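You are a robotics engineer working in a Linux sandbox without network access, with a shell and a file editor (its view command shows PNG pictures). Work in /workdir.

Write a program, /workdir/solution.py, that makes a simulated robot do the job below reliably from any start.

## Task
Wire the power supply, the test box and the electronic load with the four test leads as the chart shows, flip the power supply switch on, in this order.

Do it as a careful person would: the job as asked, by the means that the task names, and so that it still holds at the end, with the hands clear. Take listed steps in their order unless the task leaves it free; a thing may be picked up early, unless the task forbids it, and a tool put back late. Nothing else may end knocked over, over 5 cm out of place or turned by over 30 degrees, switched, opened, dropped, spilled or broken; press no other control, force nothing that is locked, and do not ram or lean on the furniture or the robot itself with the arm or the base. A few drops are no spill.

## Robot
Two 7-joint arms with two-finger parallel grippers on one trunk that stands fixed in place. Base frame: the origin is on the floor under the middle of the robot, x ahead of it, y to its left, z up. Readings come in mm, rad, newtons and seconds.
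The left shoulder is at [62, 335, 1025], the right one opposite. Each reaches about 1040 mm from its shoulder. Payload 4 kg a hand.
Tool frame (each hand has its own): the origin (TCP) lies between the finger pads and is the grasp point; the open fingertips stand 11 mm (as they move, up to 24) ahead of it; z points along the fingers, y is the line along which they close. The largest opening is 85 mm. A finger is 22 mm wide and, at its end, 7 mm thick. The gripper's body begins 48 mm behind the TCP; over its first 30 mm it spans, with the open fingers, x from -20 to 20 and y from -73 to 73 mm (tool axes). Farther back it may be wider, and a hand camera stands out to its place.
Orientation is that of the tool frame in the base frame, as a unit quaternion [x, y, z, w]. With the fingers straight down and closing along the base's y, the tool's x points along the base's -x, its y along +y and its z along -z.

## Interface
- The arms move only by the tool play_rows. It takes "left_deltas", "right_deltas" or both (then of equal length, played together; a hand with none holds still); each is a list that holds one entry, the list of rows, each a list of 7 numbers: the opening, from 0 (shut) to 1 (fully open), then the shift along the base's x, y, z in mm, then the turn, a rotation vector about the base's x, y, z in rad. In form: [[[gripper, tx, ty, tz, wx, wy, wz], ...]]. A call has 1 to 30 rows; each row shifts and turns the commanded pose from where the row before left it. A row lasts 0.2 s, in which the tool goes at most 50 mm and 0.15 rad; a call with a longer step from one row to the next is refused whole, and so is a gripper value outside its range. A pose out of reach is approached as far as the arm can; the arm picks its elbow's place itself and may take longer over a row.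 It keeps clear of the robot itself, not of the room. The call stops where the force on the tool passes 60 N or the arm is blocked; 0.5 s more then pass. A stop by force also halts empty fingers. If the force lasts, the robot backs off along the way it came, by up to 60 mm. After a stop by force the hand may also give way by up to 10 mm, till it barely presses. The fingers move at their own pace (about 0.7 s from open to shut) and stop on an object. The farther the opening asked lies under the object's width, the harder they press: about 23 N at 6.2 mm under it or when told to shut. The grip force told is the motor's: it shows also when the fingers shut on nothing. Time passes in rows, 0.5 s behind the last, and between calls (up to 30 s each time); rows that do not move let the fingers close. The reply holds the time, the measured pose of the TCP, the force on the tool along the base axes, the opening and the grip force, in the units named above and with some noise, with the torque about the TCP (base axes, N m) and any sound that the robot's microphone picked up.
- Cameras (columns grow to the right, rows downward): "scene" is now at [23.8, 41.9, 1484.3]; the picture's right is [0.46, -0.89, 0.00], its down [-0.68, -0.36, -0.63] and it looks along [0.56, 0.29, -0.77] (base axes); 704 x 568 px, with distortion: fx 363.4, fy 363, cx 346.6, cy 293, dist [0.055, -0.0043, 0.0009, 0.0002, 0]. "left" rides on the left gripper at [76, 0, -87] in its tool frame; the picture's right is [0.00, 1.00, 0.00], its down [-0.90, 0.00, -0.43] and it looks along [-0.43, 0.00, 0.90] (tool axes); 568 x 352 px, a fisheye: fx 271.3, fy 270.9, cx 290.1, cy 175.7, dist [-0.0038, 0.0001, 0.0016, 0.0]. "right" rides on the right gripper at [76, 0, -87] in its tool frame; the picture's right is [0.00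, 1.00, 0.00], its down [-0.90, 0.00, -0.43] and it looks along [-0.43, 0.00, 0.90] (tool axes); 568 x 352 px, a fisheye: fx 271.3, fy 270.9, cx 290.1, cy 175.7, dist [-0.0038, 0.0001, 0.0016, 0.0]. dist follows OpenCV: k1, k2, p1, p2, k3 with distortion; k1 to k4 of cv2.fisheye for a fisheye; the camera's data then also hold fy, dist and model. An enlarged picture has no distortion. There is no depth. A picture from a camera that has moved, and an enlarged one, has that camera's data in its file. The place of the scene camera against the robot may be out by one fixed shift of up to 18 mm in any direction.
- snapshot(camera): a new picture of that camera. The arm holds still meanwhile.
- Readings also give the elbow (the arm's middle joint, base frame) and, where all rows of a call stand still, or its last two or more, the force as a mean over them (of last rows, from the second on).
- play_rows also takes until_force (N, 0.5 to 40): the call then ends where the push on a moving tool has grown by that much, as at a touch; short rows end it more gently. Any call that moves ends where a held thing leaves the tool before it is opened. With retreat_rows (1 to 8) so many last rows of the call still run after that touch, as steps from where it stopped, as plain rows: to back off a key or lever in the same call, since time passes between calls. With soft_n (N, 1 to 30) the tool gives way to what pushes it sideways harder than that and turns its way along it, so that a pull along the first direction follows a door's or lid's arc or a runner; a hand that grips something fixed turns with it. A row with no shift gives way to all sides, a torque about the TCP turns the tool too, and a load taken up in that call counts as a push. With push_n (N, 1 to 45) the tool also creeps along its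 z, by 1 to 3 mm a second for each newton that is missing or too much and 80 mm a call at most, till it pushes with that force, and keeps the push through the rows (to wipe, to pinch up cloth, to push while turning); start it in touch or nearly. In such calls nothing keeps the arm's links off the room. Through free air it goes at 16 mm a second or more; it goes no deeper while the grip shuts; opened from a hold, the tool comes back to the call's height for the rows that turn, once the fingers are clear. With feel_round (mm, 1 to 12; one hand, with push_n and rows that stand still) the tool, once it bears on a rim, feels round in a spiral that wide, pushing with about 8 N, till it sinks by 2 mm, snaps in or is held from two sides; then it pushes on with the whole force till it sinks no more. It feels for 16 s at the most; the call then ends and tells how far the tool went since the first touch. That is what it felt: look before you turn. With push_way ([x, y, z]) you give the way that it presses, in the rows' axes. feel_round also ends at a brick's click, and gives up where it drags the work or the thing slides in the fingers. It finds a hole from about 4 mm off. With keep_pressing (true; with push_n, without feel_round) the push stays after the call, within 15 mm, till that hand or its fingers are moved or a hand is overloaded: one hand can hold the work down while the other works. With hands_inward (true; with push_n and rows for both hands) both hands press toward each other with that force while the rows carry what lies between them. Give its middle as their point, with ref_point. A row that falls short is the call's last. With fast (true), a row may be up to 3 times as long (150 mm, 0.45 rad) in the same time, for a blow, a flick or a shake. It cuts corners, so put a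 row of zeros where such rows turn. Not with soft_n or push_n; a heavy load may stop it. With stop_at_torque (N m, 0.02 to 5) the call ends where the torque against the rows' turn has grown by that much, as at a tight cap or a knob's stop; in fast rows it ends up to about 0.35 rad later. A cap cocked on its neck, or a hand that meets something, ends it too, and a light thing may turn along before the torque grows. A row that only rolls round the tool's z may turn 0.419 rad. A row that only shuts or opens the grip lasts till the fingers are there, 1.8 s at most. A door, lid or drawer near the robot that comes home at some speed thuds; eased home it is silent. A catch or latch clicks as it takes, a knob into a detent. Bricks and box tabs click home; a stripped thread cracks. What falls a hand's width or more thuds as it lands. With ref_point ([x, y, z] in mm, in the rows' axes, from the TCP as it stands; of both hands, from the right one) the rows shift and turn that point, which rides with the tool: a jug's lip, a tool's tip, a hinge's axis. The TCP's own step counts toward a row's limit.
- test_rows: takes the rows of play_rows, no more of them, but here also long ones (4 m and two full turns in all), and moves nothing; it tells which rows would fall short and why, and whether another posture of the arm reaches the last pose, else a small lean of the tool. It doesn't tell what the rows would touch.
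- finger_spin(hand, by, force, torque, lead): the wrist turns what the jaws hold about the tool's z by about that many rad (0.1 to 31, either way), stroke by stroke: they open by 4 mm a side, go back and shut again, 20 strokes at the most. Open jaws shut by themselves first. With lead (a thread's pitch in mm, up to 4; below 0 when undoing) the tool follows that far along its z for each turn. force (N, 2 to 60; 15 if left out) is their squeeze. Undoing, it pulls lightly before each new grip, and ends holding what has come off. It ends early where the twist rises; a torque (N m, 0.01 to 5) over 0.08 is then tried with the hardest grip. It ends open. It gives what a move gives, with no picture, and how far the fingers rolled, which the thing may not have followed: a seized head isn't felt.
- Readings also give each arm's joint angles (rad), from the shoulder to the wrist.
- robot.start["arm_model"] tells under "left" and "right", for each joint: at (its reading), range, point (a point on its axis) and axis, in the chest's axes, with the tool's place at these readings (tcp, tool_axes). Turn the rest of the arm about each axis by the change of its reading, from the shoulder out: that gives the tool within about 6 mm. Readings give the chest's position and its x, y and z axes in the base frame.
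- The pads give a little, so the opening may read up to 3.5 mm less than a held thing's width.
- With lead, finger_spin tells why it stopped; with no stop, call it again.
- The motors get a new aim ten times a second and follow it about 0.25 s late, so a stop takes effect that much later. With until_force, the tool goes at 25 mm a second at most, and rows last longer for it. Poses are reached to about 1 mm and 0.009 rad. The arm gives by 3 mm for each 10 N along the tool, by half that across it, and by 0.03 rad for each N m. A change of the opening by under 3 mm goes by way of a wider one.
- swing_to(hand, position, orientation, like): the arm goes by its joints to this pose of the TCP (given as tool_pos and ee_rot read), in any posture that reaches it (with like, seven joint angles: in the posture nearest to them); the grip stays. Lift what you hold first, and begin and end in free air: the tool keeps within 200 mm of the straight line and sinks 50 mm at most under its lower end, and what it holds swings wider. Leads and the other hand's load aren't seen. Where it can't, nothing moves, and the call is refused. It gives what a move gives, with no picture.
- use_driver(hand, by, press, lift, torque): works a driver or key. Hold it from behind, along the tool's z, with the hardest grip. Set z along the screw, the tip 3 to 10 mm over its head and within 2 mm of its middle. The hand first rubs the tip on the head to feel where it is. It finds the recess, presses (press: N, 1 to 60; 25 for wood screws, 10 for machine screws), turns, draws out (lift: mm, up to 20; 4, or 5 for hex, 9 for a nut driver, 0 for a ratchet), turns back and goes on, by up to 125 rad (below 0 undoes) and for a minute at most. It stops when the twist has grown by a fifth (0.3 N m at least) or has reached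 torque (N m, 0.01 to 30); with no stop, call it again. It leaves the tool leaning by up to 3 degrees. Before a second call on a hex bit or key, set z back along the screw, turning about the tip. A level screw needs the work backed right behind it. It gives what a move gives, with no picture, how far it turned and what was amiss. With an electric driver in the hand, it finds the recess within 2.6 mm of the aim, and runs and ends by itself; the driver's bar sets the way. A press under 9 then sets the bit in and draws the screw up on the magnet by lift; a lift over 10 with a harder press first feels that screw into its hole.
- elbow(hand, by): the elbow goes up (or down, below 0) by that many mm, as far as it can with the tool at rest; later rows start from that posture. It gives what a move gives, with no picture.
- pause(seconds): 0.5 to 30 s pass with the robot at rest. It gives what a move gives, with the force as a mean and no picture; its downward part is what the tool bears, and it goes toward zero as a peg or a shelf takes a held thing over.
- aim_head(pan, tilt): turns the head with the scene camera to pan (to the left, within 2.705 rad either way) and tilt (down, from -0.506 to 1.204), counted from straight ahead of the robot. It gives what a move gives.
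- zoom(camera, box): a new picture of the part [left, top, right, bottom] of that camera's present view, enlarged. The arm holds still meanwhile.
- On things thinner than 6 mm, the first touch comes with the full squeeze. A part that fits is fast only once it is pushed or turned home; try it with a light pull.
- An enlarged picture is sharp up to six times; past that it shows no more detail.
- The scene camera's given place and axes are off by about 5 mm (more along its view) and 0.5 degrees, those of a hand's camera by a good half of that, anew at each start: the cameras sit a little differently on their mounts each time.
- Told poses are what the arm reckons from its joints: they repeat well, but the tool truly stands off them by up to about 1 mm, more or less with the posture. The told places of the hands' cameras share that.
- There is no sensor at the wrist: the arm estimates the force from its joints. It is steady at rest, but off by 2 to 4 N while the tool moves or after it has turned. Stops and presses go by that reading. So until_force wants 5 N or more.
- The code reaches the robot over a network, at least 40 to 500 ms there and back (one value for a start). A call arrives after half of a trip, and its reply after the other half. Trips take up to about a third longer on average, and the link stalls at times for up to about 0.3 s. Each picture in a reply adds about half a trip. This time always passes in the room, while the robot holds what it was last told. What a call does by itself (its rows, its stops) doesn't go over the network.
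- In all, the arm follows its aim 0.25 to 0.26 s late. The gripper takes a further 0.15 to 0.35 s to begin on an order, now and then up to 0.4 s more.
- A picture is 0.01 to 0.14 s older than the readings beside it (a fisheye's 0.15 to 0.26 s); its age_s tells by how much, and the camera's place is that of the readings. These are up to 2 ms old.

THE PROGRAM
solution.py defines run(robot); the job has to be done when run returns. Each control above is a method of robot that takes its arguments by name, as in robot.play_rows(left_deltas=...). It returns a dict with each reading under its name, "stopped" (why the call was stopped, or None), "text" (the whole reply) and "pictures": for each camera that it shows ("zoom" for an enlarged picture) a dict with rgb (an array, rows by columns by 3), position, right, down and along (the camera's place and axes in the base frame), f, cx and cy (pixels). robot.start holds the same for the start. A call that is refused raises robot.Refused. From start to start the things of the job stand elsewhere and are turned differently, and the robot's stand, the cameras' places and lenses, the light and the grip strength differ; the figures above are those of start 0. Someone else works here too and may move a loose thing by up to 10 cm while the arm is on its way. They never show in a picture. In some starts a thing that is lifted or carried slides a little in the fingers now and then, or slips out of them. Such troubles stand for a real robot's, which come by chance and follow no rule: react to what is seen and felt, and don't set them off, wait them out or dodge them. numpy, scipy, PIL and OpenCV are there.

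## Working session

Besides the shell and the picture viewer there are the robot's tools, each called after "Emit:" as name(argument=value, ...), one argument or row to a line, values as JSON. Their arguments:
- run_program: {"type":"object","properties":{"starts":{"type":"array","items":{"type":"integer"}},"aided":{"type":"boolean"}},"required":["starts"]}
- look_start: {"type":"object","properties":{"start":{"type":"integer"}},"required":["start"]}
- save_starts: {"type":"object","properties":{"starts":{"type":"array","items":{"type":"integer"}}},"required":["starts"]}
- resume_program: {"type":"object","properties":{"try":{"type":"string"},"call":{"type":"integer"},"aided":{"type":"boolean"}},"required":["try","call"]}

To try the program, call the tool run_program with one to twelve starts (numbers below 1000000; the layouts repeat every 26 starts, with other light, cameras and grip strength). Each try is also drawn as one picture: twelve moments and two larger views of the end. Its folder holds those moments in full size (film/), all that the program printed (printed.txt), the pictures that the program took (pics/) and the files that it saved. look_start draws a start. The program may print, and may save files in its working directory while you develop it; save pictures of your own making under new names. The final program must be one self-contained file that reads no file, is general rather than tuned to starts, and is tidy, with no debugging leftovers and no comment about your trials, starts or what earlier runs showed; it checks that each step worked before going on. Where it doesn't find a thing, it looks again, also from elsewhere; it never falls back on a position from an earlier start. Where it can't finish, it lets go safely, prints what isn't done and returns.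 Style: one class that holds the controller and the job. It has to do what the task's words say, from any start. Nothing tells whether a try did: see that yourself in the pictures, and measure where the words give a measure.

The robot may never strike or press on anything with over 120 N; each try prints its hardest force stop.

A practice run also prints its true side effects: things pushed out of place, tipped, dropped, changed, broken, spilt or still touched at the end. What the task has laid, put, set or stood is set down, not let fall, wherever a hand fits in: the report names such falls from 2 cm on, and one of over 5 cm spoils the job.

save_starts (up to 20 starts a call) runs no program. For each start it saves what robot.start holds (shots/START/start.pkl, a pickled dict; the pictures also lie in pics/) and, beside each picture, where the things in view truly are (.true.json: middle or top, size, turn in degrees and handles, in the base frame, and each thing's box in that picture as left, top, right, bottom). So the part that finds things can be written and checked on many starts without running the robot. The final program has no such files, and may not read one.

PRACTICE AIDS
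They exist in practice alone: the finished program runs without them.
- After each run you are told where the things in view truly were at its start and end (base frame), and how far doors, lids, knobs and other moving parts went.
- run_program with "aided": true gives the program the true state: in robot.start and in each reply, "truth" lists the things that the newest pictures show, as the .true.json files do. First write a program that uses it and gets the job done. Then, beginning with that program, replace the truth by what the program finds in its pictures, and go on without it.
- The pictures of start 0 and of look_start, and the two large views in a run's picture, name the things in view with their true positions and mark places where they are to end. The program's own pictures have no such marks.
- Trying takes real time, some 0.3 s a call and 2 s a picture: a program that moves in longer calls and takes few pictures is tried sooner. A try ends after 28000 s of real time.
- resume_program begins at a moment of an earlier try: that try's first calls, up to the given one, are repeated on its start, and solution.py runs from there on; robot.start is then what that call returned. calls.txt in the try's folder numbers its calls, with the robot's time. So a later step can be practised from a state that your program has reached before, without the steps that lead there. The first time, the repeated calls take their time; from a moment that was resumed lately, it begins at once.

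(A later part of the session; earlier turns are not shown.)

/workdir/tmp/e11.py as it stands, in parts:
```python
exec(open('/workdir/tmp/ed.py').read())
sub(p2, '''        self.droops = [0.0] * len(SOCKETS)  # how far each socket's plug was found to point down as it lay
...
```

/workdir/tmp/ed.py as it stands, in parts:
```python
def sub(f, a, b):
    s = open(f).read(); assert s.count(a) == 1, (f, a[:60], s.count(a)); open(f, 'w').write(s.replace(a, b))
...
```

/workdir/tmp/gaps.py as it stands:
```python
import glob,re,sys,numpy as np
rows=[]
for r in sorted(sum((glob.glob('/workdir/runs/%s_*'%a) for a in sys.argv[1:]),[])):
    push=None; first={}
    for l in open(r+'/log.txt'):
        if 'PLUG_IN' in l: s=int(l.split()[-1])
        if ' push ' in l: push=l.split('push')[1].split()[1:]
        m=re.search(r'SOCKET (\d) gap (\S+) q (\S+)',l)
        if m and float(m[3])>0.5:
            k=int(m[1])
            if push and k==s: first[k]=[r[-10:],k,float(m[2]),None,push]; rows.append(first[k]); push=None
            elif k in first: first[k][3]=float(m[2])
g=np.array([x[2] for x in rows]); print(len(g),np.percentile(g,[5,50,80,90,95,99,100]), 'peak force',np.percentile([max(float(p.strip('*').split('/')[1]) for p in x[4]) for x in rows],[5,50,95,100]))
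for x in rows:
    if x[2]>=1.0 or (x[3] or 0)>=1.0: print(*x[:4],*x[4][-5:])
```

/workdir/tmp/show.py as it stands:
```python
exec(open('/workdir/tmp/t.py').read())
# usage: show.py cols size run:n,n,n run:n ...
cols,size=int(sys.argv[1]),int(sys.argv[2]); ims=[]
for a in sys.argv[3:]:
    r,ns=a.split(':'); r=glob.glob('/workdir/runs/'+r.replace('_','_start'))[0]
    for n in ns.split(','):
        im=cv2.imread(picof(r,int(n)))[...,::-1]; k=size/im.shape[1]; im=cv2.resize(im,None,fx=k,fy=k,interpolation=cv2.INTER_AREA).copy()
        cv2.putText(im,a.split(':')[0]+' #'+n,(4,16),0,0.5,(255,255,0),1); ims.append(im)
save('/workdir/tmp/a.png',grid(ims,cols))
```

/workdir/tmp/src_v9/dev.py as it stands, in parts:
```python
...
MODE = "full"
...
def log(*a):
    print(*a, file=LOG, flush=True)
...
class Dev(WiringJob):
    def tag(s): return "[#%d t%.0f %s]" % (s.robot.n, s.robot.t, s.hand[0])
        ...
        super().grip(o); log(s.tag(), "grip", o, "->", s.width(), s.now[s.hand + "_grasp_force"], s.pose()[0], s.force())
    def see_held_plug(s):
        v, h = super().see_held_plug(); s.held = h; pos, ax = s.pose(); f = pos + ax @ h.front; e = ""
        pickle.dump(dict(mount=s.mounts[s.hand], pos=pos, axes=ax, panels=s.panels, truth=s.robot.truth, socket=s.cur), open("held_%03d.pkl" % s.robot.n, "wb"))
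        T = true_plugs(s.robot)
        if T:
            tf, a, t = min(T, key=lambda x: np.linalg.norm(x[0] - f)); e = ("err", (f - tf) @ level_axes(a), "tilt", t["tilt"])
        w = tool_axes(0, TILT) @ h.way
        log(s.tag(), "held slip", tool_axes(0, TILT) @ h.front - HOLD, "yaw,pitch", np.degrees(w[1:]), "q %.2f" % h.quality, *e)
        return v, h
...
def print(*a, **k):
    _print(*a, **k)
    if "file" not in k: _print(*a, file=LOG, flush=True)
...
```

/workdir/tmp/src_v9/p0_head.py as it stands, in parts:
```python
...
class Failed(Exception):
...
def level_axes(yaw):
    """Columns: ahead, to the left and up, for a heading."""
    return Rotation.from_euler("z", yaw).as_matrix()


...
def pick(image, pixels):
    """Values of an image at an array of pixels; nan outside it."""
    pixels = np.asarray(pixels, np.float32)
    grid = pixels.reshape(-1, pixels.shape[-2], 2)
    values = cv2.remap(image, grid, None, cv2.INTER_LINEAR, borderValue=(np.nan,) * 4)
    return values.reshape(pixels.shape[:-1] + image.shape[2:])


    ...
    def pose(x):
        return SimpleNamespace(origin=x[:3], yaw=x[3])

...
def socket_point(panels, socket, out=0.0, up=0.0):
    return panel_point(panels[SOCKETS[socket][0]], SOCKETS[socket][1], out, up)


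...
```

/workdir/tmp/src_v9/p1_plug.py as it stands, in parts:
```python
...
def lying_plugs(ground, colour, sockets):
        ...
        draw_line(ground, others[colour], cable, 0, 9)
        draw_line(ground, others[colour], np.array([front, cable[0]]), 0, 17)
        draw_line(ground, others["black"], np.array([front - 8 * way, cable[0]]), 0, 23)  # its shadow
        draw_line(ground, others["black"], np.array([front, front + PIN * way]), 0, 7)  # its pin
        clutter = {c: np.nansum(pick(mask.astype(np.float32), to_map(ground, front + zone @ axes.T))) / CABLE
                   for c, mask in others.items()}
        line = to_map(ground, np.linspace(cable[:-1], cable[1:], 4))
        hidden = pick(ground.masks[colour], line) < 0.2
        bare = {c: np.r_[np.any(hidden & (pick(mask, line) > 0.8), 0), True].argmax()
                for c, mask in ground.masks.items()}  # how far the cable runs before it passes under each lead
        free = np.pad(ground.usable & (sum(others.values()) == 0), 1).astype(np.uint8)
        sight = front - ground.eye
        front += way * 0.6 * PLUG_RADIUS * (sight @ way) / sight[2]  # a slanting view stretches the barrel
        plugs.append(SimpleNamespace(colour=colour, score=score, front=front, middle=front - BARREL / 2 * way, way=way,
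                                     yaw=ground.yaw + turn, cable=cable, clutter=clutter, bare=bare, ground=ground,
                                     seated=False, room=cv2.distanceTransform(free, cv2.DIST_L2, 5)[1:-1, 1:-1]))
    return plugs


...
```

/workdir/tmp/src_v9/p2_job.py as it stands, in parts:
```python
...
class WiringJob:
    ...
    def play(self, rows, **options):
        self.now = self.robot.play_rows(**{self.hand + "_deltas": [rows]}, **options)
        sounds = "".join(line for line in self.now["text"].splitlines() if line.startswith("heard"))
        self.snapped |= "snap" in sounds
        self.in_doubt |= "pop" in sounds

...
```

```bash
cd /workdir && cat > tmp/e12.py <<'EOF'
exec(open('/workdir/tmp/ed.py').read())
sub(p1, '''        bare = {c: np.r_[np.any(hidden & (pick(mask, line) > 0.8), 0), True].argmax()
                for c, mask in ground.masks.items()}  # how far the cable runs before it passes under each lead
''', '''        bare = {c: np.r_[np.any(hidden & (pick(cv2.GaussianBlur(mask, (0, 0), 1), line) > 0.5), 0), True].argmax()
                for c, mask in ground.masks.items()}  # how far the cable runs before it passes under each lead
''')
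sub(dev, '''    def see_held_plug(s):
''', '''    drops = 0; rng = None
    def place_plug(s, held, front, socket, **k):
        if MODE == "drop":
            s.rng = s.rng or np.random.default_rng(int(abs(s.robot.start["left_tool_pos"][0] * 1000 + s.robot.t * 100)))
            if s.drops < 3 and s.rng.random() < 0.13:
                s.drops += 1; log(s.tag(), "DROP", socket, (s.pose()[0] - socket_point(s.panels, socket)) @ level_axes(s.heading))
                s.play([[0.3] + [0.0] * 6] * 5); s.play([[0.0] * 7] * 5)
        return super().place_plug(held, front, socket, **k)
    def see_held_plug(s):
''')
EOF
python3 tmp/e12.py && sed -i 's/^MODE = .*/MODE = "drop"/' src/dev.py && ./build.sh dev && cat tmp/brief.py | head -30; python3 -c "
for l in (1,3,5,6,11,13,16,17,19,22): print(l, 208+l, end='; ')"
```

```text
1492 solution.py
import sys,glob,re
for a in sys.argv[1:]:
  for r in sorted(glob.glob('/workdir/runs/'+(a.replace('_','_start') if '_' in a else a+'_*'))):
    print('==',r.split('/')[-1]); L=open(r+'/log.txt').read().splitlines(); sock=None
    for l in L:
        show=False
        if 'PLUG_IN' in l: sock=l.split()[-1]
        if any(k in l for k in ('MOVED','SNAG','FRONT ERR','Trying','Looking','SHORT','Not done','Traceback','Error','pop','thud','blocked','DRAW','grip at','60 N','PULL','FLIPPED')): show=True
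        if ' push ' in l:
            f=[float(x.strip('*').split('/')[1]) for x in l.split('push')[1].split()[1:]]
            show = '*' not in l or max(f)>15.5 or 'True' not in l
        if 'SOCKET' in l:
            m=re.search(r'gap (\S+) q (\S+)',l); show=float(m[1])>2.2 or float(m[2])<0.58
        if 'held slip' in l:
            n=[float(x) for x in re.findall(r'-?\d+\.\d*',l.split('slip')[1])]
            show=abs(n[0])>3 or abs(n[1])>2 or abs(n[2])>2.5 or abs(n[3])>2.5 or abs(n[4])>4 or n[5]<0.65
        if show: print('  s%s'%sock,l.strip()[:170])
1 209; 3 211; 5 213; 6 214; 11 219; 13 221; 16 224; 17 225; 19 227; 22 230; 
```

Emit:
run_program(
  starts=[209,211,213,214,219,221,224,227],
  aided=true,
)

```text
start 209: the program ran to its end; ended at 791 s after 462 calls; force stops 0; side effects: none; picture: runs/036_start209/film.png
truly, at the start (base frame, mm): black test lead middle [472.0, 241.0, 743.0]; black plug middle [576.0, 216.0, 746.0], turned -121.0 degrees; black plug middle [549.0, 160.0, 746.0], turned -121.0 degrees; red test lead middle [432.0, 65.0, 743.0]; red plug middle [540.0, 94.0, 746.0], turned -90.0 degrees; red plug middle [532.0, 32.0, 746.0], turned -90.0 degrees; blue test lead middle [352.0, -49.0, 742.0]; blue plug middle [454.0, -17.0, 746.0], turned -90.0 degrees; blue plug middle [459.0, -79.0, 746.0], turned -90.0 degrees; yellow test lead middle [388.0, -159.0, 743.0]; yellow plug middle [496.0, -190.0, 746.0], turned -122.0 degrees; yellow plug middle [458.0, -239.0, 746.0], turned -122.0 degrees; power supply switch middle [644.0, 227.0, 782.0], turned to -12.0 degrees (shut -12.0, open 12.0); electronic load middle [716.0, -230.0, 792.0], turned -91.0 degrees; test box middle [705.0, -25.0, 801.0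], turned -90.0 degrees; new tip middle [485.0, 355.0, 783.0], turned -90.0 degrees
truly, at the end (base frame, mm): black test lead middle [527.0, 105.0, 765.0]; black plug middle [631.0, 153.0, 782.0], turned -93.0 degrees; black plug middle [619.0, 26.0, 782.0], turned -90.0 degrees; red test lead middle [528.0, 121.0, 763.0]; red plug middle [633.0, 193.0, 782.0], turned -93.0 degrees; red plug middle [619.0, 60.0, 782.0], turned -90.0 degrees; blue test lead middle [527.0, -164.0, 763.0]; blue plug middle [619.0, -110.0, 782.0], turned -90.0 degrees; blue plug middle [636.0, -203.0, 782.0], turned -91.0 degrees; yellow test lead middle [532.0, -167.0, 765.0]; yellow plug middle [619.0, -76.0, 782.0], turned -90.0 degrees; yellow plug middle [635.0, -243.0, 782.0], turned -90.0 degrees; power supply switch middle [644.0, 226.0, 782.0], turned to 12.0 degrees (shut -12.0, open 12.0); new tip middle [485.0, 355.0, 783.0], turned -90.0 degrees; sleeve nut middle [440.0, 450.0, 747.0], turned -90.0 degrees; tip sleeve middle [440.0, 520.0, 760.0], turned -90.0 degrees
truly, parts that move: power supply switch turns from -12 (shut) to 12 (open) degrees: -12 at the start, -12 to 12 on the way, 12 at the end
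Trying again: the plug slipped out of the fingers.
Trying again: the plug slipped out of the fingers.
Trying again: the plug slipped out of the fingers.
end [#462 t791 l] [0, 1, 2, 3, 6, 7, 8, 9] real 1269

start 211: the program ran to its end; ended at 674 s after 455 calls; force stops 0; side effects: none; picture: runs/036_start211/film.png
truly, at the start (base frame, mm): black test lead middle [443.0, 320.0, 743.0]; black plug middle [549.0, 307.0, 746.0], turned -114.0 degrees; black plug middle [529.0, 248.0, 746.0], turned -114.0 degrees; red test lead middle [473.0, 199.0, 743.0]; red plug middle [586.0, 201.0, 746.0], turned -104.0 degrees; red plug middle [563.0, 143.0, 746.0], turned -104.0 degrees; blue test lead middle [447.0, 25.0, 743.0]; blue plug middle [552.0, 39.0, 746.0], turned -99.0 degrees; blue plug middle [546.0, -22.0, 746.0], turned -99.0 degrees; yellow test lead middle [440.0, -125.0, 743.0]; yellow plug middle [549.0, -99.0, 746.0], turned -93.0 degrees; yellow plug middle [540.0, -161.0, 746.0], turned -93.0 degrees; power supply switch middle [640.0, 317.0, 782.0], turned to -12.0 degrees (shut -12.0, open 12.0); new tip middle [485.0, 455.0, 783.0], turned -90.0 degrees; burnt tip middle [565.0, 455.0, 783.0], turned -90.0 degrees; tip stand middle [525.0, 455.0, 751.0], turned 0.0 degrees
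truly, at the end (base frame, mm): black test lead middle [530.0, 199.0, 764.0]; black plug middle [637.0, 242.0, 782.0], turned -86.0 degrees; black plug middle [619.0, 126.0, 782.0], turned -90.0 degrees; red test lead middle [528.0, 212.0, 762.0]; red plug middle [634.0, 282.0, 782.0], turned -86.0 degrees; red plug middle [619.0, 160.0, 782.0], turned -90.0 degrees; blue test lead middle [521.0, -55.0, 762.0]; blue plug middle [619.0, -10.0, 782.0], turned -90.0 degrees; blue plug middle [625.0, -105.0, 782.0], turned -90.0 degrees; yellow test lead middle [526.0, -65.0, 766.0]; yellow plug middle [619.0, 24.0, 782.0], turned -90.0 degrees; yellow plug middle [625.0, -145.0, 782.0], turned -90.0 degrees; power supply switch middle [641.0, 316.0, 782.0], turned to 12.0 degrees (shut -12.0, open 12.0); new tip middle [485.0, 455.0, 783.0], turned -90.0 degrees; screw terminal middle [490.0, -475.0, 757.0], turned 90.0 degrees; burnt tip middle [565.0, 455.0, 783.0], turned -90.0 degrees
truly, parts that move: power supply switch turns from -12 (shut) to 12 (open) degrees: -12 at the start, -12 to 12 on the way, 12 at the end
Trying again: the plug slipped out of the fingers.
Trying again: the plug slipped out of the fingers.
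Trying again: the plug slipped out of the fingers.
end [#455 t674 l] [0, 1, 2, 3, 6, 7, 8, 9] real 1102

start 213: the program ran to its end; ended at 693 s after 486 calls; force stops 0; side effects: none; picture: runs/036_start213/film.png
truly, at the start (base frame, mm): black test lead middle [499.0, 170.0, 743.0]; black plug middle [605.0, 170.0, 746.0], turned -107.0 degrees; black plug middle [593.0, 109.0, 746.0], turned -107.0 degrees; red test lead middle [477.0, 14.0, 743.0]; red plug middle [586.0, 44.0, 746.0], turned -90.0 degrees; red plug middle [578.0, -18.0, 746.0], turned -90.0 degrees; blue test lead middle [461.0, -119.0, 743.0]; blue plug middle [553.0, -64.0, 746.0], turned -76.0 degrees; blue plug middle [572.0, -123.0, 746.0], turned -76.0 degrees; yellow test lead middle [497.0, -260.0, 743.0]; yellow plug middle [600.0, -216.0, 746.0], turned -83.0 degrees; yellow plug middle [602.0, -278.0, 746.0], turned -83.0 degrees; power supply switch middle [694.0, 229.0, 782.0], turned to -12.0 degrees (shut -12.0, open 12.0); new tip middle [535.0, 355.0, 783.0], turned -90.0 degrees; burnt tip middle [615.0, 355.0, 783.0], turned -90.0 degrees; tip stand middle [575.0, 355.0, 751.0], turned 0.0 degrees
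truly, at the end (base frame, mm): black test lead middle [579.0, 107.0, 763.0]; black plug middle [683.0, 155.0, 782.0], turned -92.0 degrees; black plug middle [669.0, 26.0, 782.0], turned -90.0 degrees; red test lead middle [578.0, 123.0, 764.0]; red plug middle [684.0, 195.0, 782.0], turned -91.0 degrees; red plug middle [669.0, 60.0, 782.0], turned -90.0 degrees; blue test lead middle [577.0, -158.0, 763.0]; blue plug middle [669.0, -110.0, 782.0], turned -90.0 degrees; blue plug middle [686.0, -198.0, 782.0], turned -91.0 degrees; yellow test lead middle [582.0, -161.0, 762.0]; yellow plug middle [669.0, -76.0, 782.0], turned -90.0 degrees; yellow plug middle [685.0, -238.0, 782.0], turned -91.0 degrees; power supply switch middle [694.0, 228.0, 782.0], turned to 12.0 degrees (shut -12.0, open 12.0); new tip middle [535.0, 355.0, 783.0], turned -90.0 degrees; sleeve nut middle [490.0, 450.0, 747.0], turned -90.0 degrees; tip sleeve middle [490.0, 520.0, 760.0], turned -90.0 degrees
truly, parts that move: power supply switch turns from -12 (shut) to 12 (open) degrees: -12 at the start, -12 to 12 on the way, 12 at the end
Trying again: the plug slipped out of the fingers.
Trying again: the plug slipped out of the fingers.
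Trying again: the plug slipped out of the fingers.
end [#486 t693 l] [0, 1, 2, 3, 6, 7, 8, 9] real 1078

start 214: the program ran to its end; ended at 776 s after 462 calls; force stops 0; side effects: none; picture: runs/036_start214/film.png
truly, at the start (base frame, mm): black test lead middle [448.0, 118.0, 743.0]; black plug middle [544.0, 163.0, 746.0], turned -82.0 degrees; black plug middle [559.0, 102.0, 746.0], turned -82.0 degrees; red test lead middle [446.0, 31.0, 743.0]; red plug middle [558.0, 28.0, 746.0], turned -107.0 degrees; red plug middle [532.0, -29.0, 746.0], turned -107.0 degrees; blue test lead middle [474.0, -108.0, 743.0]; blue plug middle [581.0, -104.0, 746.0], turned -105.0 degrees; blue plug middle [569.0, -165.0, 746.0], turned -105.0 degrees; yellow test lead middle [434.0, -257.0, 743.0]; yellow plug middle [533.0, -206.0, 746.0], turned -79.0 degrees; yellow plug middle [539.0, -268.0, 746.0], turned -79.0 degrees; power supply switch middle [628.0, 171.0, 782.0], turned to -12.0 degrees (shut -12.0, open 12.0); new tip middle [485.0, 305.0, 783.0], turned -90.0 degrees; burnt tip middle [565.0, 305.0, 783.0], turned -90.0 degrees; tip stand middle [525.0, 305.0, 751.0], turned 0.0 degrees
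truly, at the end (base frame, mm): black test lead middle [519.0, 45.0, 765.0]; black plug middle [619.0, 96.0, 782.0], turned -90.0 degrees; black plug middle [618.0, -27.0, 782.0], turned -90.0 degrees; red test lead middle [521.0, 60.0, 763.0]; red plug middle [619.0, 136.0, 782.0], turned -90.0 degrees; red plug middle [618.0, 7.0, 782.0], turned -90.0 degrees; blue test lead middle [517.0, -205.0, 763.0]; blue plug middle [618.0, -163.0, 782.0], turned -90.0 degrees; blue plug middle [619.0, -246.0, 782.0], turned -90.0 degrees; yellow test lead middle [522.0, -210.0, 764.0]; yellow plug middle [618.0, -129.0, 782.0], turned -90.0 degrees; yellow plug middle [619.0, -286.0, 782.0], turned -90.0 degrees; power supply switch middle [628.0, 170.0, 782.0], turned to 12.0 degrees (shut -12.0, open 12.0); tip sleeve middle [440.0, 470.0, 760.0], turned -90.0 degrees; sleeve nut middle [440.0, 400.0, 747.0], turned -90.0 degrees; new tip middle [485.0, 305.0, 783.0], turned -90.0 degrees
truly, parts that move: power supply switch turns from -12 (shut) to 12 (open) degrees: -12 at the start, -12 to 12 on the way, 12 at the end
Trying again: the plug slipped out of the fingers.
Trying again: the plug slipped out of the fingers.
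Trying again: the plug slipped out of the fingers.
end [#462 t776 l] [0, 1, 2, 3, 6, 7, 8, 9] real 1184

start 219: the program ran to its end; ended at 785 s after 490 calls; force stops 0; side effects: none; picture: runs/036_start219/film.png
truly, at the start (base frame, mm): black test lead middle [463.0, 213.0, 743.0]; black plug middle [565.0, 243.0, 746.0], turned -91.0 degrees; black plug middle [570.0, 181.0, 746.0], turned -91.0 degrees; red test lead middle [459.0, 49.0, 743.0]; red plug middle [571.0, 54.0, 746.0], turned -103.0 degrees; red plug middle [549.0, -5.0, 746.0], turned -103.0 degrees; blue test lead middle [366.0, -65.0, 742.0]; blue plug middle [468.0, -33.0, 746.0], turned -90.0 degrees; blue plug middle [472.0, -95.0, 746.0], turned -90.0 degrees; yellow test lead middle [432.0, -301.0, 743.0]; yellow plug middle [503.0, -214.0, 746.0], turned -55.0 degrees; yellow plug middle [533.0, -269.0, 746.0], turned -55.0 degrees; power supply switch middle [628.0, 220.0, 782.0], turned to -12.0 degrees (shut -12.0, open 12.0); new tip middle [485.0, 355.0, 783.0], turned -90.0 degrees; burnt tip middle [565.0, 355.0, 783.0], turned -90.0 degrees; tip stand middle [525.0, 355.0, 751.0], turned 0.0 degrees
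truly, at the end (base frame, mm): black test lead middle [521.0, 97.0, 762.0]; black plug middle [619.0, 146.0, 782.0], turned -90.0 degrees; black plug middle [619.0, 26.0, 782.0], turned -90.0 degrees; red test lead middle [521.0, 110.0, 763.0]; red plug middle [619.0, 186.0, 782.0], turned -90.0 degrees; red plug middle [619.0, 60.0, 782.0], turned -90.0 degrees; blue test lead middle [525.0, -162.0, 763.0]; blue plug middle [619.0, -110.0, 782.0], turned -90.0 degrees; blue plug middle [632.0, -202.0, 782.0], turned -88.0 degrees; yellow test lead middle [531.0, -166.0, 763.0]; yellow plug middle [619.0, -76.0, 782.0], turned -90.0 degrees; yellow plug middle [633.0, -242.0, 782.0], turned -89.0 degrees; power supply switch middle [628.0, 220.0, 782.0], turned to 12.0 degrees (shut -12.0, open 12.0); new tip middle [485.0, 355.0, 783.0], turned -90.0 degrees; sleeve nut middle [440.0, 450.0, 747.0], turned -90.0 degrees; tip sleeve middle [440.0, 520.0, 760.0], turned -90.0 degrees
truly, parts that move: power supply switch turns from -12 (shut) to 12 (open) degrees: -12 at the start, -12 to 12 on the way, 12 at the end
Trying again: the plug slipped out of the fingers.
Trying again: the plug slipped out of the fingers.
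end [#490 t785 l] [0, 1, 2, 3, 6, 7, 8, 9] real 1217

start 221: the program ran to its end; ended at 714 s after 472 calls; force stops 0; side effects: none; picture: runs/036_start221/film.png
truly, at the start (base frame, mm): black test lead middle [495.0, 231.0, 743.0]; black plug middle [593.0, 273.0, 746.0], turned -84.0 degrees; black plug middle [605.0, 212.0, 746.0], turned -84.0 degrees; red test lead middle [519.0, 124.0, 743.0]; red plug middle [625.0, 161.0, 746.0], turned -86.0 degrees; red plug middle [621.0, 99.0, 746.0], turned -86.0 degrees; blue test lead middle [506.0, -51.0, 743.0]; blue plug middle [582.0, 25.0, 746.0], turned -62.0 degrees; blue plug middle [614.0, -29.0, 746.0], turned -62.0 degrees; yellow test lead middle [434.0, -95.0, 744.0]; yellow plug middle [542.0, -119.0, 747.0], turned -113.0 degrees; yellow plug middle [511.0, -170.0, 746.0], turned -121.0 degrees; power supply switch middle [693.0, 278.0, 782.0], turned to -12.0 degrees (shut -12.0, open 12.0); new tip middle [535.0, 405.0, 783.0], turned -90.0 degrees; burnt tip middle [615.0, 405.0, 783.0], turned -90.0 degrees; tip stand middle [575.0, 405.0, 751.0], turned 0.0 degrees
truly, at the end (base frame, mm): black test lead middle [576.0, 155.0, 765.0]; black plug middle [678.0, 204.0, 782.0], turned -95.0 degrees; black plug middle [669.0, 76.0, 782.0], turned -90.0 degrees; red test lead middle [578.0, 171.0, 763.0]; red plug middle [681.0, 244.0, 782.0], turned -94.0 degrees; red plug middle [669.0, 110.0, 782.0], turned -90.0 degrees; blue test lead middle [577.0, -107.0, 763.0]; blue plug middle [669.0, -60.0, 782.0], turned -90.0 degrees; blue plug middle [687.0, -146.0, 782.0], turned -93.0 degrees; yellow test lead middle [580.0, -111.0, 764.0]; yellow plug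 middle [669.0, -26.0, 782.0], turned -89.0 degrees; yellow plug middle [684.0, -186.0, 782.0], turned -93.0 degrees; power supply switch middle [693.0, 277.0, 782.0], turned to 12.0 degrees (shut -12.0, open 12.0); new tip middle [535.0, 405.0, 783.0], turned -90.0 degrees; sleeve nut middle [490.0, 500.0, 747.0], turned -90.0 degrees; screw terminal middle [540.0, -525.0, 757.0], turned 90.0 degrees
truly, parts that move: power supply switch turns from -12 (shut) to 12 (open) degrees: -12 at the start, -12 to 12 on the way, 12 at the end
Trying again: the plug slipped out of the fingers.
Trying again: the plug slipped out of the fingers.
Trying again: the plug slipped out of the fingers.
end [#472 t713 l] [0, 1, 2, 3, 6, 7, 8, 9] real 1170

start 224: the program ran to its end; ended at 735 s after 520 calls; force stops 0; side effects: none; picture: runs/036_start224/film.png
truly, at the start (base frame, mm): black test lead middle [463.0, 211.0, 743.0]; black plug middle [568.0, 220.0, 746.0], turned -102.0 degrees; black plug middle [561.0, 158.0, 746.0], turned -102.0 degrees; red test lead middle [442.0, 102.0, 743.0]; red plug middle [554.0, 102.0, 746.0], turned -106.0 degrees; red plug middle [530.0, 44.0, 746.0], turned -106.0 degrees; blue test lead middle [450.0, -73.0, 743.0]; blue plug middle [547.0, -30.0, 746.0], turned -83.0 degrees; blue plug middle [559.0, -91.0, 746.0], turned -83.0 degrees; yellow test lead middle [432.0, -220.0, 743.0]; yellow plug middle [529.0, -164.0, 746.0], turned -76.0 degrees; yellow plug middle [539.0, -225.0, 746.0], turned -76.0 degrees; power supply switch middle [628.0, 270.0, 782.0], turned to -12.0 degrees (shut -12.0, open 12.0); new tip middle [485.0, 405.0, 783.0], turned -90.0 degrees; burnt tip middle [565.0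, 405.0, 783.0], turned -90.0 degrees; tip stand middle [525.0, 405.0, 751.0], turned 0.0 degrees
truly, at the end (base frame, mm): black test lead middle [521.0, 144.0, 763.0]; black plug middle [619.0, 196.0, 782.0], turned -91.0 degrees; black plug middle [619.0, 76.0, 782.0], turned -90.0 degrees; red test lead middle [520.0, 162.0, 766.0]; red plug middle [619.0, 236.0, 782.0], turned -90.0 degrees; red plug middle [619.0, 110.0, 782.0], turned -90.0 degrees; blue test lead middle [526.0, -110.0, 762.0]; blue plug middle [619.0, -60.0, 782.0], turned -90.0 degrees; blue plug middle [634.0, -155.0, 782.0], turned -89.0 degrees; yellow test lead middle [531.0, -118.0, 767.0]; yellow plug middle [619.0, -26.0, 782.0], turned -90.0 degrees; yellow plug middle [635.0, -194.0, 782.0], turned -89.0 degrees; power supply switch middle [628.0, 270.0, 782.0], turned to 12.0 degrees (shut -12.0, open 12.0); new tip middle [485.0, 405.0, 783.0], turned -90.0 degrees; sleeve nut middle [440.0, 500.0, 747.0], turned -90.0 degrees; screw terminal middle [490.0, -525.0, 757.0], turned 90.0 degrees
truly, parts that move: power supply switch turns from -12 (shut) to 12 (open) degrees: -12 at the start, -12 to 12 on the way, 12 at the end
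Trying again: the plug slipped out of the fingers.
Trying again: the plug slipped out of the fingers.
Trying again: the plug slipped out of the fingers.
Looking again: the black plug does not lie free where it was seen.
end [#520 t735 l] [0, 1, 2, 3, 6, 7, 8, 9] real 1280

start 227: the program ran to its end; ended at 461 s after 342 calls; force stops 0; side effects: none; picture: runs/036_start227/film.png
truly, at the start (base frame, mm): black test lead middle [495.0, 75.0, 743.0]; black plug middle [587.0, 127.0, 746.0], turned -78.0 degrees; black plug middle [606.0, 68.0, 746.0], turned -78.0 degrees; red test lead middle [497.0, -78.0, 743.0]; red plug middle [577.0, 2.0, 746.0], turned -60.0 degrees; red plug middle [600.0, -56.0, 746.0], turned -61.0 degrees; blue test lead middle [492.0, -200.0, 743.0]; blue plug middle [573.0, -131.0, 746.0], turned -66.0 degrees; blue plug middle [602.0, -185.0, 746.0], turned -68.0 degrees; yellow test lead middle [487.0, -279.0, 744.0]; yellow plug middle [585.0, -241.0, 746.0], turned -87.0 degrees; yellow plug middle [599.0, -300.0, 746.0], turned -86.0 degrees; power supply switch middle [691.0, 171.0, 782.0], turned to -12.0 degrees (shut -12.0, open 12.0); new tip middle [535.0, 305.0, 783.0], turned -90.0 degrees; burnt tip middle [615.0, 305.0, 783.0], turned -90.0 degrees; tip stand middle [575.0, 305.0, 751.0], turned 0.0 degrees
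truly, at the end (base frame, mm): black test lead middle [577.0, 52.0, 763.0]; black plug middle [680.0, 97.0, 782.0], turned -92.0 degrees; black plug middle [669.0, -24.0, 782.0], turned -90.0 degrees; red test lead middle [576.0, 68.0, 764.0]; red plug middle [681.0, 137.0, 782.0], turned -91.0 degrees; red plug middle [669.0, 10.0, 782.0], turned -90.0 degrees; blue test lead middle [570.0, -202.0, 762.0]; blue plug middle [669.0, -160.0, 782.0], turned -90.0 degrees; blue plug middle [672.0, -250.0, 782.0], turned -91.0 degrees; yellow test lead middle [574.0, -211.0, 766.0]; yellow plug middle [669.0, -126.0, 782.0], turned -90.0 degrees; yellow plug middle [671.0, -290.0, 782.0], turned -91.0 degrees; power supply switch middle [692.0, 170.0, 782.0], turned to 12.0 degrees (shut -12.0, open 12.0); tip sleeve middle [490.0, 470.0, 760.0], turned -90.0 degrees; sleeve nut middle [490.0, 400.0, 747.0], turned -90.0 degrees; new tip middle [535.0, 305.0, 783.0], turned -90.0 degrees
truly, parts that move: power supply switch turns from -12 (shut) to 12 (open) degrees: -12 at the start, -12 to 12 on the way, 12 at the end
end [#342 t461 l] [0, 1, 2, 3, 6, 7, 8, 9] real 754
```

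```bash
cd /workdir && sed -i "s/'SNAG',/'SNAG','DROP',/" tmp/brief.py && python3 tmp/brief.py 036 | grep -v "FLIPPED\|Trying again: the plug slipped" | cut -c1-130; python3 tmp/gaps.py 036 | tail -3
```

```text
== 036_start209
  s8 [#229 t392 r] DROP 8 [-63.4   0.5  19.9]
  s8 [#238 t413 r] SOCKET 6 gap 5.0 q 0.33 true [   0.6 -101.    -0.1] 90
  s8 [#241 t417 r] SOCKET 7 gap 5.0 q 0.34 true [24.5 83.7 34.9] 90
  s8 [#244 t421 r] SOCKET 8 gap -2.0 q 0.45 true [ 1.  40.4 -0.1] 90
  s7 [#260 t450 r] DROP 7 [-173.3   78.5   30.9]
  s7 [#269 t471 r] SOCKET 6 gap 5.2 q 0.33 true [   0.4 -101.    -0.1] 90
  s7 [#272 t475 r] SOCKET 7 gap 7.6 q 0.34 true [24.9 84.  34.9] 90
  s7 [#275 t479 r] SOCKET 8 gap -2.0 q 0.45 true [ 1.1 40.5 -0.1] 90
  s7 [#281 t487 r] DRAW blue [468.1  -9.7]
  s7 grip at 51 yaw 72 shift [-16. -16.   0.] turn -66
  s7 [#312 t550 r] DROP 7 [-63.2   3.2  19.3]
  s7 [#321 t571 r] SOCKET 6 gap 5.2 q 0.33 true [37.9 35.7 34.9] 90
  s7 [#324 t574 r] SOCKET 7 gap 4.2 q 0.34 true [37.7  1.6 34.9] 90
  s7 [#327 t579 r] SOCKET 8 gap -2.0 q 0.46 true [ 0.8 40.5 -0.1] 90
== 036_start211
  s3 [#72 t113 l] DROP 3 [-112.6  125.8   31.8]
  s3 [#81 t132 l] SOCKET 0 gap -2.0 q 0.43 true [ 84.6 -26.3  34.6] 90
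  s3 [#84 t135 l] SOCKET 1 gap -2.0 q 0.41 true [55.1 39.6 34.6] 90
  s3 [#90 t142 l] SOCKET 3 gap 3.8 q 0.39 true [  0.4 -33.7  -0.4] 90
  s3 [#93 t146 l] DRAW black [543.8 241.8]
  s3 grip at 51 yaw -22 shift [-16.  16.   0.] turn 5
  s3 [#124 t199 l] DROP 3 [-62.5   0.2  20.3]
  s3 [#133 t218 l] SOCKET 0 gap -2.0 q 0.43 true [ 83.5 -31.7  34.6] 90
  s3 [#136 t221 l] SOCKET 1 gap -1.6 q 0.41 true [55.2 40.5 34.6] 90
  s3 [#142 t228 l] SOCKET 3 gap 3.6 q 0.40 true [  0.5 -33.7  -0.4] 90
  s3 [#188 t292 l] held slip [-1.3 -0.2  0.4] yaw,pitch [-0.1 -4.9] q 0.66 err [ 0.1  0.2 -0.3] tilt 85
  s0 [#215 t330 l] DROP 0 [-100.1  -80.1   31.5]
  s0 [#224 t348 l] SOCKET 0 gap -2.0 q 0.44 true [ 0.7 40.4 -0.4] 90
== 036_start213
  s1 [#40 t63 l] DROP 1 [-101.2   18.4   32. ]
  s1 [#49 t80 l] SOCKET 0 gap -2.0 q 0.46 true [77.3 30.5 34.9] 90
  s1 [#52 t83 l] SOCKET 1 gap -2.0 q 0.42 true [77.6 -9.6 34.9] 90
  s1 [#55 t86 l] SOCKET 2 gap 4.0 q 0.33 true [83.7 16.9 35.9] 90
  s1 [#58 t89 l] SOCKET 3 gap 4.2 q 0.34 true [ 83.4 -17.1  35.9] 90
  s1 [#61 t92 l] DRAW black [617.8 167.3]
  s1 grip at 51 yaw -18 shift [-15.9 -16.1   0. ] turn 1
  s1 [#87 t137 l] DROP 1 [-114.3    2.9   31.8]
  s1 [#96 t155 l] SOCKET 0 gap -2.0 q 0.44 true [86.3 41.5 34.9] 90
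  s1 [#99 t158 l] SOCKET 1 gap -2.0 q 0.42 true [86.4  1.1 34.9] 90
  s1 [#102 t161 l] SOCKET 2 gap 4.2 q 0.33 true [83.7 16.9 35.9] 90
  s1 [#105 t164 l] SOCKET 3 gap 4.6 q 0.34 true [ 83.3 -17.2  35.9] 90
  s1 [#108 t167 l] DRAW black [609.1 155.8]
  s1 grip at 51 yaw -19 shift [-16.1  15.9   0. ] turn 14
  s9 [#323 t465 r] DROP 9 [-101.1  -26.4   31.3]
  s9 [#335 t486 r] SOCKET 7 gap 4.0 q 0.40 true [ -0.  -33.7  -0.3] 90
  s9 [#338 t490 r] SOCKET 8 gap -2.0 q 0.44 true [74.3 71.6 34.7] 90
  s9 [#341 t492 r] SOCKET 9 gap -2.0 q 0.40 true [74.3 31.7 34.7] 90
  s9 [#375 t538 r] DRAW blue [ 581.8 -120.5]
  s9 grip at 79 yaw 17 shift [-31.7 -80.1   0. ] turn -34
== 036_start214
  s3 [#76 t133 l] DROP 3 [-63.4  -0.3  20.4]
  s3 [#85 t155 l] SOCKET 0 gap -2.0 q 0.43 true [ 77.2 -30.6  35.2] 90
  s3 [#88 t158 l] SOCKET 1 gap -2.0 q 0.43 true [ 2.  88.9  0.2] 90
  s3 [#94 t166 l] SOCKET 3 gap 3.6 q 0.39 true [  0.5 -34.    0.2] 90
  s3 [#109 t190 l] held slip [-2.1  0.2  0.6] yaw,pitch [-0.2 -7.4] q 0.65 err [-0.3 -0.1 -1.2] tilt 82
  s1 [#138 t238 l] DROP 1 [-107.8    4.2   31.3]
  s1 [#147 t259 l] SOCKET 0 gap -2.0 q 0.42 true [75.3 27.9 35.2] 88
  s1 [#150 t262 l] SOCKET 1 gap -2.0 q 0.42 true [ 75.4 -12.3  35.2] 88
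  s7 [#343 t576 r] push True 6.3/-0 6.2/6 5.6/8 2.9/10 1.6/10* 0.9/13* 0.9/16* 0.9/1*
  s6 [#361 t607 r] DROP 6 [-107.5  -75.3   31.3]
  s6 [#370 t627 r] SOCKET 6 gap 4.0 q 0.34 true [ 0.2 34.9 -0.5] 90
  s6 [#382 t643 r] DRAW yellow [ 553.2 -177.2]
  s6 grip at 51 yaw 37 shift [-24.   0.   0.] turn -31
== 036_start219
  s3 [#45 t78 l] DROP 3 [-63.1   0.2  20.8]
  s3 [#54 t98 l] SOCKET 0 gap -2.0 q 0.44 true [ 57.4 -59.8  34.6] 90
  s3 [#57 t101 l] SOCKET 1 gap -1.2 q 0.41 true [48.3 93.6 35.6] 90
  s3 [#60 t105 l] SOCKET 2 gap 3.8 q 0.34 true [47.8  7.9 35.6] 90
  s3 [#63 t108 l] SOCKET 3 gap 3.8 q 0.35 true [34.9  6.7 34.6] 90
  s3 [#66 t112 l] DRAW black [594.   18.5]
  s3 grip at 51 yaw -27 shift [-24.   -8.1   0. ] turn 10
  s3 [#86 t147 l] DRAW black [594.4  18.4]
  s3 grip at 51 yaw -27 shift [-48.   -0.2   0. ] turn 10
  s3 [#106 t185 l] DRAW black [594.1  18.5]
  s3 grip at 51 yaw -27 shift [-88.    7.6   0. ] turn 10
  s3 [#127 t226 l] DRAW black [594.3  18.1]
  s3 grip at 111 yaw -21 shift [-40.1  15.8   0. ] turn 39
  s0 [#249 t418 l] DROP 0 [-108.    -0.1   32.1]
  s0 [#258 t437 l] SOCKET 0 gap -2.0 q 0.44 true [ 0.1 39.2 -0.4] 90
  s0 [#284 t472 l] held slip [-1.  -0.2 -0.8] yaw,pitch [ 0. -7.] q 0.68 err [-0.5 -1.1 -1.6] tilt 83
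== 036_start221
  s1 [#101 t152 l] DROP 1 [-104.2   55.8   31.9]
  s1 [#110 t171 l] SOCKET 0 gap -2.0 q 0.45 true [50.3 83.7 35.9] 90
  s1 [#113 t174 l] SOCKET 1 gap -2.0 q 0.44 true [50.3 43.8 35.9] 90
  s1 [#122 t185 l] DRAW black [600.  277.5]
  s1 grip at 51 yaw 57 shift [-15.9 -16.1   0. ] turn -51
  s1 [#153 t239 l] DROP 1 [-63.5   9.9  19.3]
  s1 [#162 t258 l] SOCKET 0 gap -2.0 q 0.45 true [31.  42.2 35.9] 90
  s1 [#165 t261 l] SOCKET 1 gap -2.0 q 0.48 true [31.4  2.  35.9] 90
  s1 [#183 t286 l] DROP 1 [-51.5  -8.3  32.1]
  s1 [#192 t305 l] SOCKET 0 gap -2.0 q 0.44 true [29.2 44.1 35.9] 90
  s1 [#195 t308 l] SOCKET 1 gap -2.0 q 0.44 true [29.1  3.9 35.9] 90
  s1 [#204 t318 l] DRAW black [661.4 200.8]
  s1 grip at 51 yaw 20 shift [-24.1  15.8   0. ] turn -3
  s1 [#242 t381 l] push True 5.6/-0 4.7/7 3.9/8 3.5/10 0.8/9* -0.6/12* -0.7/16* -0.7/-1*
== 036_start224
  s1 [#42 t62 l] DROP 1 [-107.8    4.1   31. ]
  s1 [#51 t80 l] SOCKET 0 gap -2.0 q 0.43 true [75.2 58.2 35.5] 90
  s1 [#54 t83 l] SOCKET 1 gap -2.0 q 0.44 true [60.1 40.4 35.5] 90
  s1 [#57 t86 l] SOCKET 2 gap 4.0 q 0.33 true [66.4 10.9 36.5] 90
  s1 [#60 t88 l] SOCKET 3 gap 4.2 q 0.34 true [ 66.1 -23.4  36.5] 90
  s0 [#77 t111 l] DROP 0 [-63.    0.8  19.9]
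  s0 [#86 t129 l] SOCKET 0 gap -2.0 q 0.42 true [39.6 -3.9 35.5] 90
  s0 [#89 t132 l] SOCKET 1 gap -2.0 q 0.42 true [ 39.6 -43.8  35.5] 90
  s0 [#92 t135 l] SOCKET 2 gap 3.8 q 0.34 true [ 59.9 -46.2  35.5] 90
  s0 [#95 t137 l] SOCKET 3 gap 4.0 q 0.35 true [91.1 35.8 35.5] 90
  s2 [#112 t160 l] DROP 2 [-63.2  -4.6  20.1]
  s2 [#121 t179 l] SOCKET 0 gap -1.8 q 0.42 true [39.2 -4.2 35.5] 88
  s2 [#124 t182 l] SOCKET 1 gap -2.0 q 0.41 true [ 39.3 -44.5  35.5] 88
  s2 [#127 t185 l] SOCKET 2 gap 4.8 q 0.35 true [35.5  0.1 35.5] 90
  s2 [#130 t188 l] SOCKET 3 gap 3.8 q 0.35 true [ 35.8 -34.1  35.5] 90
  s0 [#192 t264 l] DRAW black [571.6 155.9]
  s0 grip at 59 yaw -14 shift [  8.1 -24.    0. ] turn 8
  s3 Looking again: the black plug does not lie free where it was seen.
  s3 [#250 t348 l] DRAW black [562.3 182.5]
  s3 grip at 104 yaw 28 shift [ -7.9 -40.    0. ] turn 1
  s3 [#267 t380 l] DRAW black [545.2 191.2]
  s3 grip at 110 yaw 39 shift [ 24.1 -55.9   0. ] turn 1
  s3 [#284 t413 l] DRAW black [535.9 181.4]
  s3 grip at 111 yaw 50 shift [  8.1 -40.    0. ] turn 2
== 036_start227
64 [-0.4 -0.2  0.  -0.  -0.   0.2  0.2] peak force [10.15 12.   15.   16.  ]
```

```bash
cd /workdir && python3 - <<'EOF'
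import glob,re,numpy as np
S=[];E=[]
for f in sorted(glob.glob('runs/0[2-9]*/log.txt')):
    for l in open(f):
        m=re.search(r'#(\d+).*SOCKET (\d) gap (\S+) q (\S+) true \[(.*)\]',l)
        if not m: continue
        t=np.array(m[5].split(),float); g,q=float(m[3]),float(m[4])
        (S if abs(t[1])<8 and abs(t[2])<5 else E).append((q,g,f[5:-8],m[1],m[2],t.tolist()))
S.sort();E.sort(reverse=True)
print(len(S),len(E)); print(*S[:10],sep='\n'); print(); print(*E[:8],sep='\n')
print(np.percentile([s[1] for s in S],[0,0.5,5,50,95,99.5]))
EOF
sed -n '/#66 t112/,/#130 /p' runs/036_start219/log.txt | cut -c1-140 | head -24; python3 tmp/show.py 2 560 036_219:69,130
```

```text
1373 129
(0.66, -1.0, '032_start156026', '350', '0', [-0.9, 3.8, -0.9])
(0.67, 4.0, '022_start139', '500', '1', [6.4, -0.1, 0.4])
(0.68, 0.4, '032_start156026', '344', '8', [-0.0, 3.1, -0.9])
(0.68, 2.2, '022_start139', '400', '1', [4.9, 0.1, 0.4])
(0.69, -0.6, '021_start113', '311', '1', [1.4, 1.4, -0.5])
(0.69, -0.2, '032_start167775', '152', '0', [0.6, -0.6, 0.8])
(0.69, -0.2, '036_start211', '87', '2', [0.3, 0.5, -0.4])
(0.69, -0.0, '022_start141', '75', '0', [-1.0, -0.8, -0.6])
(0.69, -0.0, '032_start167775', '155', '0', [0.5, -0.6, 0.8])
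(0.69, -0.0, '036_start211', '263', '0', [0.9, 0.4, -0.4])

(0.48, -2.0, '036_start221', '165', '1', [31.4, 2.0, 35.9])
(0.46, -2.0, '036_start213', '49', '0', [77.3, 30.5, 34.9])
(0.46, -2.0, '036_start209', '327', '8', [0.8, 40.5, -0.1])
(0.45, -2.0, '036_start221', '162', '0', [31.0, 42.2, 35.9])
(0.45, -2.0, '036_start221', '110', '0', [50.3, 83.7, 35.9])
(0.45, -2.0, '036_start209', '275', '8', [1.1, 40.5, -0.1])
(0.45, -2.0, '036_start209', '244', '8', [1.0, 40.4, -0.1])
(0.44, -2.0, '036_start224', '54', '1', [60.1, 40.4, 35.5])
[-1.2   -0.828 -0.4    0.     0.6    1.6  ]
[#66 t112 l] see [560.  117.4 746. ] 165
      red 0.95 [559.3  -7.8] -14 {}    err [-0.3 -0.4 -0. ] -1 tilt 90
      red 0.94 [581.3  51. ] -13 {'black': 26}  HEMMED {'black': 72} err [-0.3 -0.6 -0. ] 0 tilt 90
      black 0.86 [594.   18.5] -28 {'red': 9}  HEMMED  err [-0.5 -0.7 -1. ] 0 tilt 90
      black 0.84 [571.7 243. ] 42 {}    err [-1.9 -1.2 -1. ] 1 tilt 90
      plan [3, 1, 0, 2]
[#66 t112 l] DRAW black [594.   18.5]
[#69 t115 l] see [550.   42.2 746. ] 165
      black 0.86 [594.4  18.1] -28 {'red': 7}  HEMMED  err [ 0.  -0.8 -1. ] 0 tilt 90
      grip at 51 yaw -27 shift [-24.   -8.1   0. ] turn 10
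   #73 stopped in row 4 (left hand): touch
      guarded [549.2  40.7 774.4] [-0.9 -0.6  0.4]
[#74 t125 l] grip 0.0 -> 0.0 20.3 [549.6  42.1 774.6] [-0.9  0.   0.2]
[#78 t132 l] grip 14.0 -> 14.1 0.0 [525.4  33.7 775.1] [-1.   1.1 -1.6]
[#83 t144 l] see [564.1  77.1 746. ] 165
      red 0.94 [559.5  -7.3] -13 {}    err [-0.2  0.1 -0. ] 0 tilt 90
      red 0.94 [581.2  50.7] -14 {'black': 25}  HEMMED {'black': 72} err [-0.3 -0.8 -0. ] 0 tilt 90
      black 0.86 [594.6  18.7] -28 {'red': 8}  HEMMED  err [-0.1 -0.2 -1. ] 0 tilt 90
[#86 t147 l] see [499.7 103.8 746. ] 165
      red 0.94 [559.3  -7.5] -13 {}    err [-0.4 -0.1 -0. ] 0 tilt 90
      red 0.94 [581.2  50.3] -14 {'black': 27}  HEMMED {'black': 68} err [-0.2 -1.1 -0. ] 0 tilt 90
      black 0.87 [594.4  18.4] -28 {'red': 8}  HEMMED  err [-0.1 -0.6 -1. ] 0 tilt 90
      black 0.85 [572.1 243.5] 42 {}    err [-1.3 -1.2 -1. ] 1 tilt 90
      plan [3, 1, 0, 2]
```

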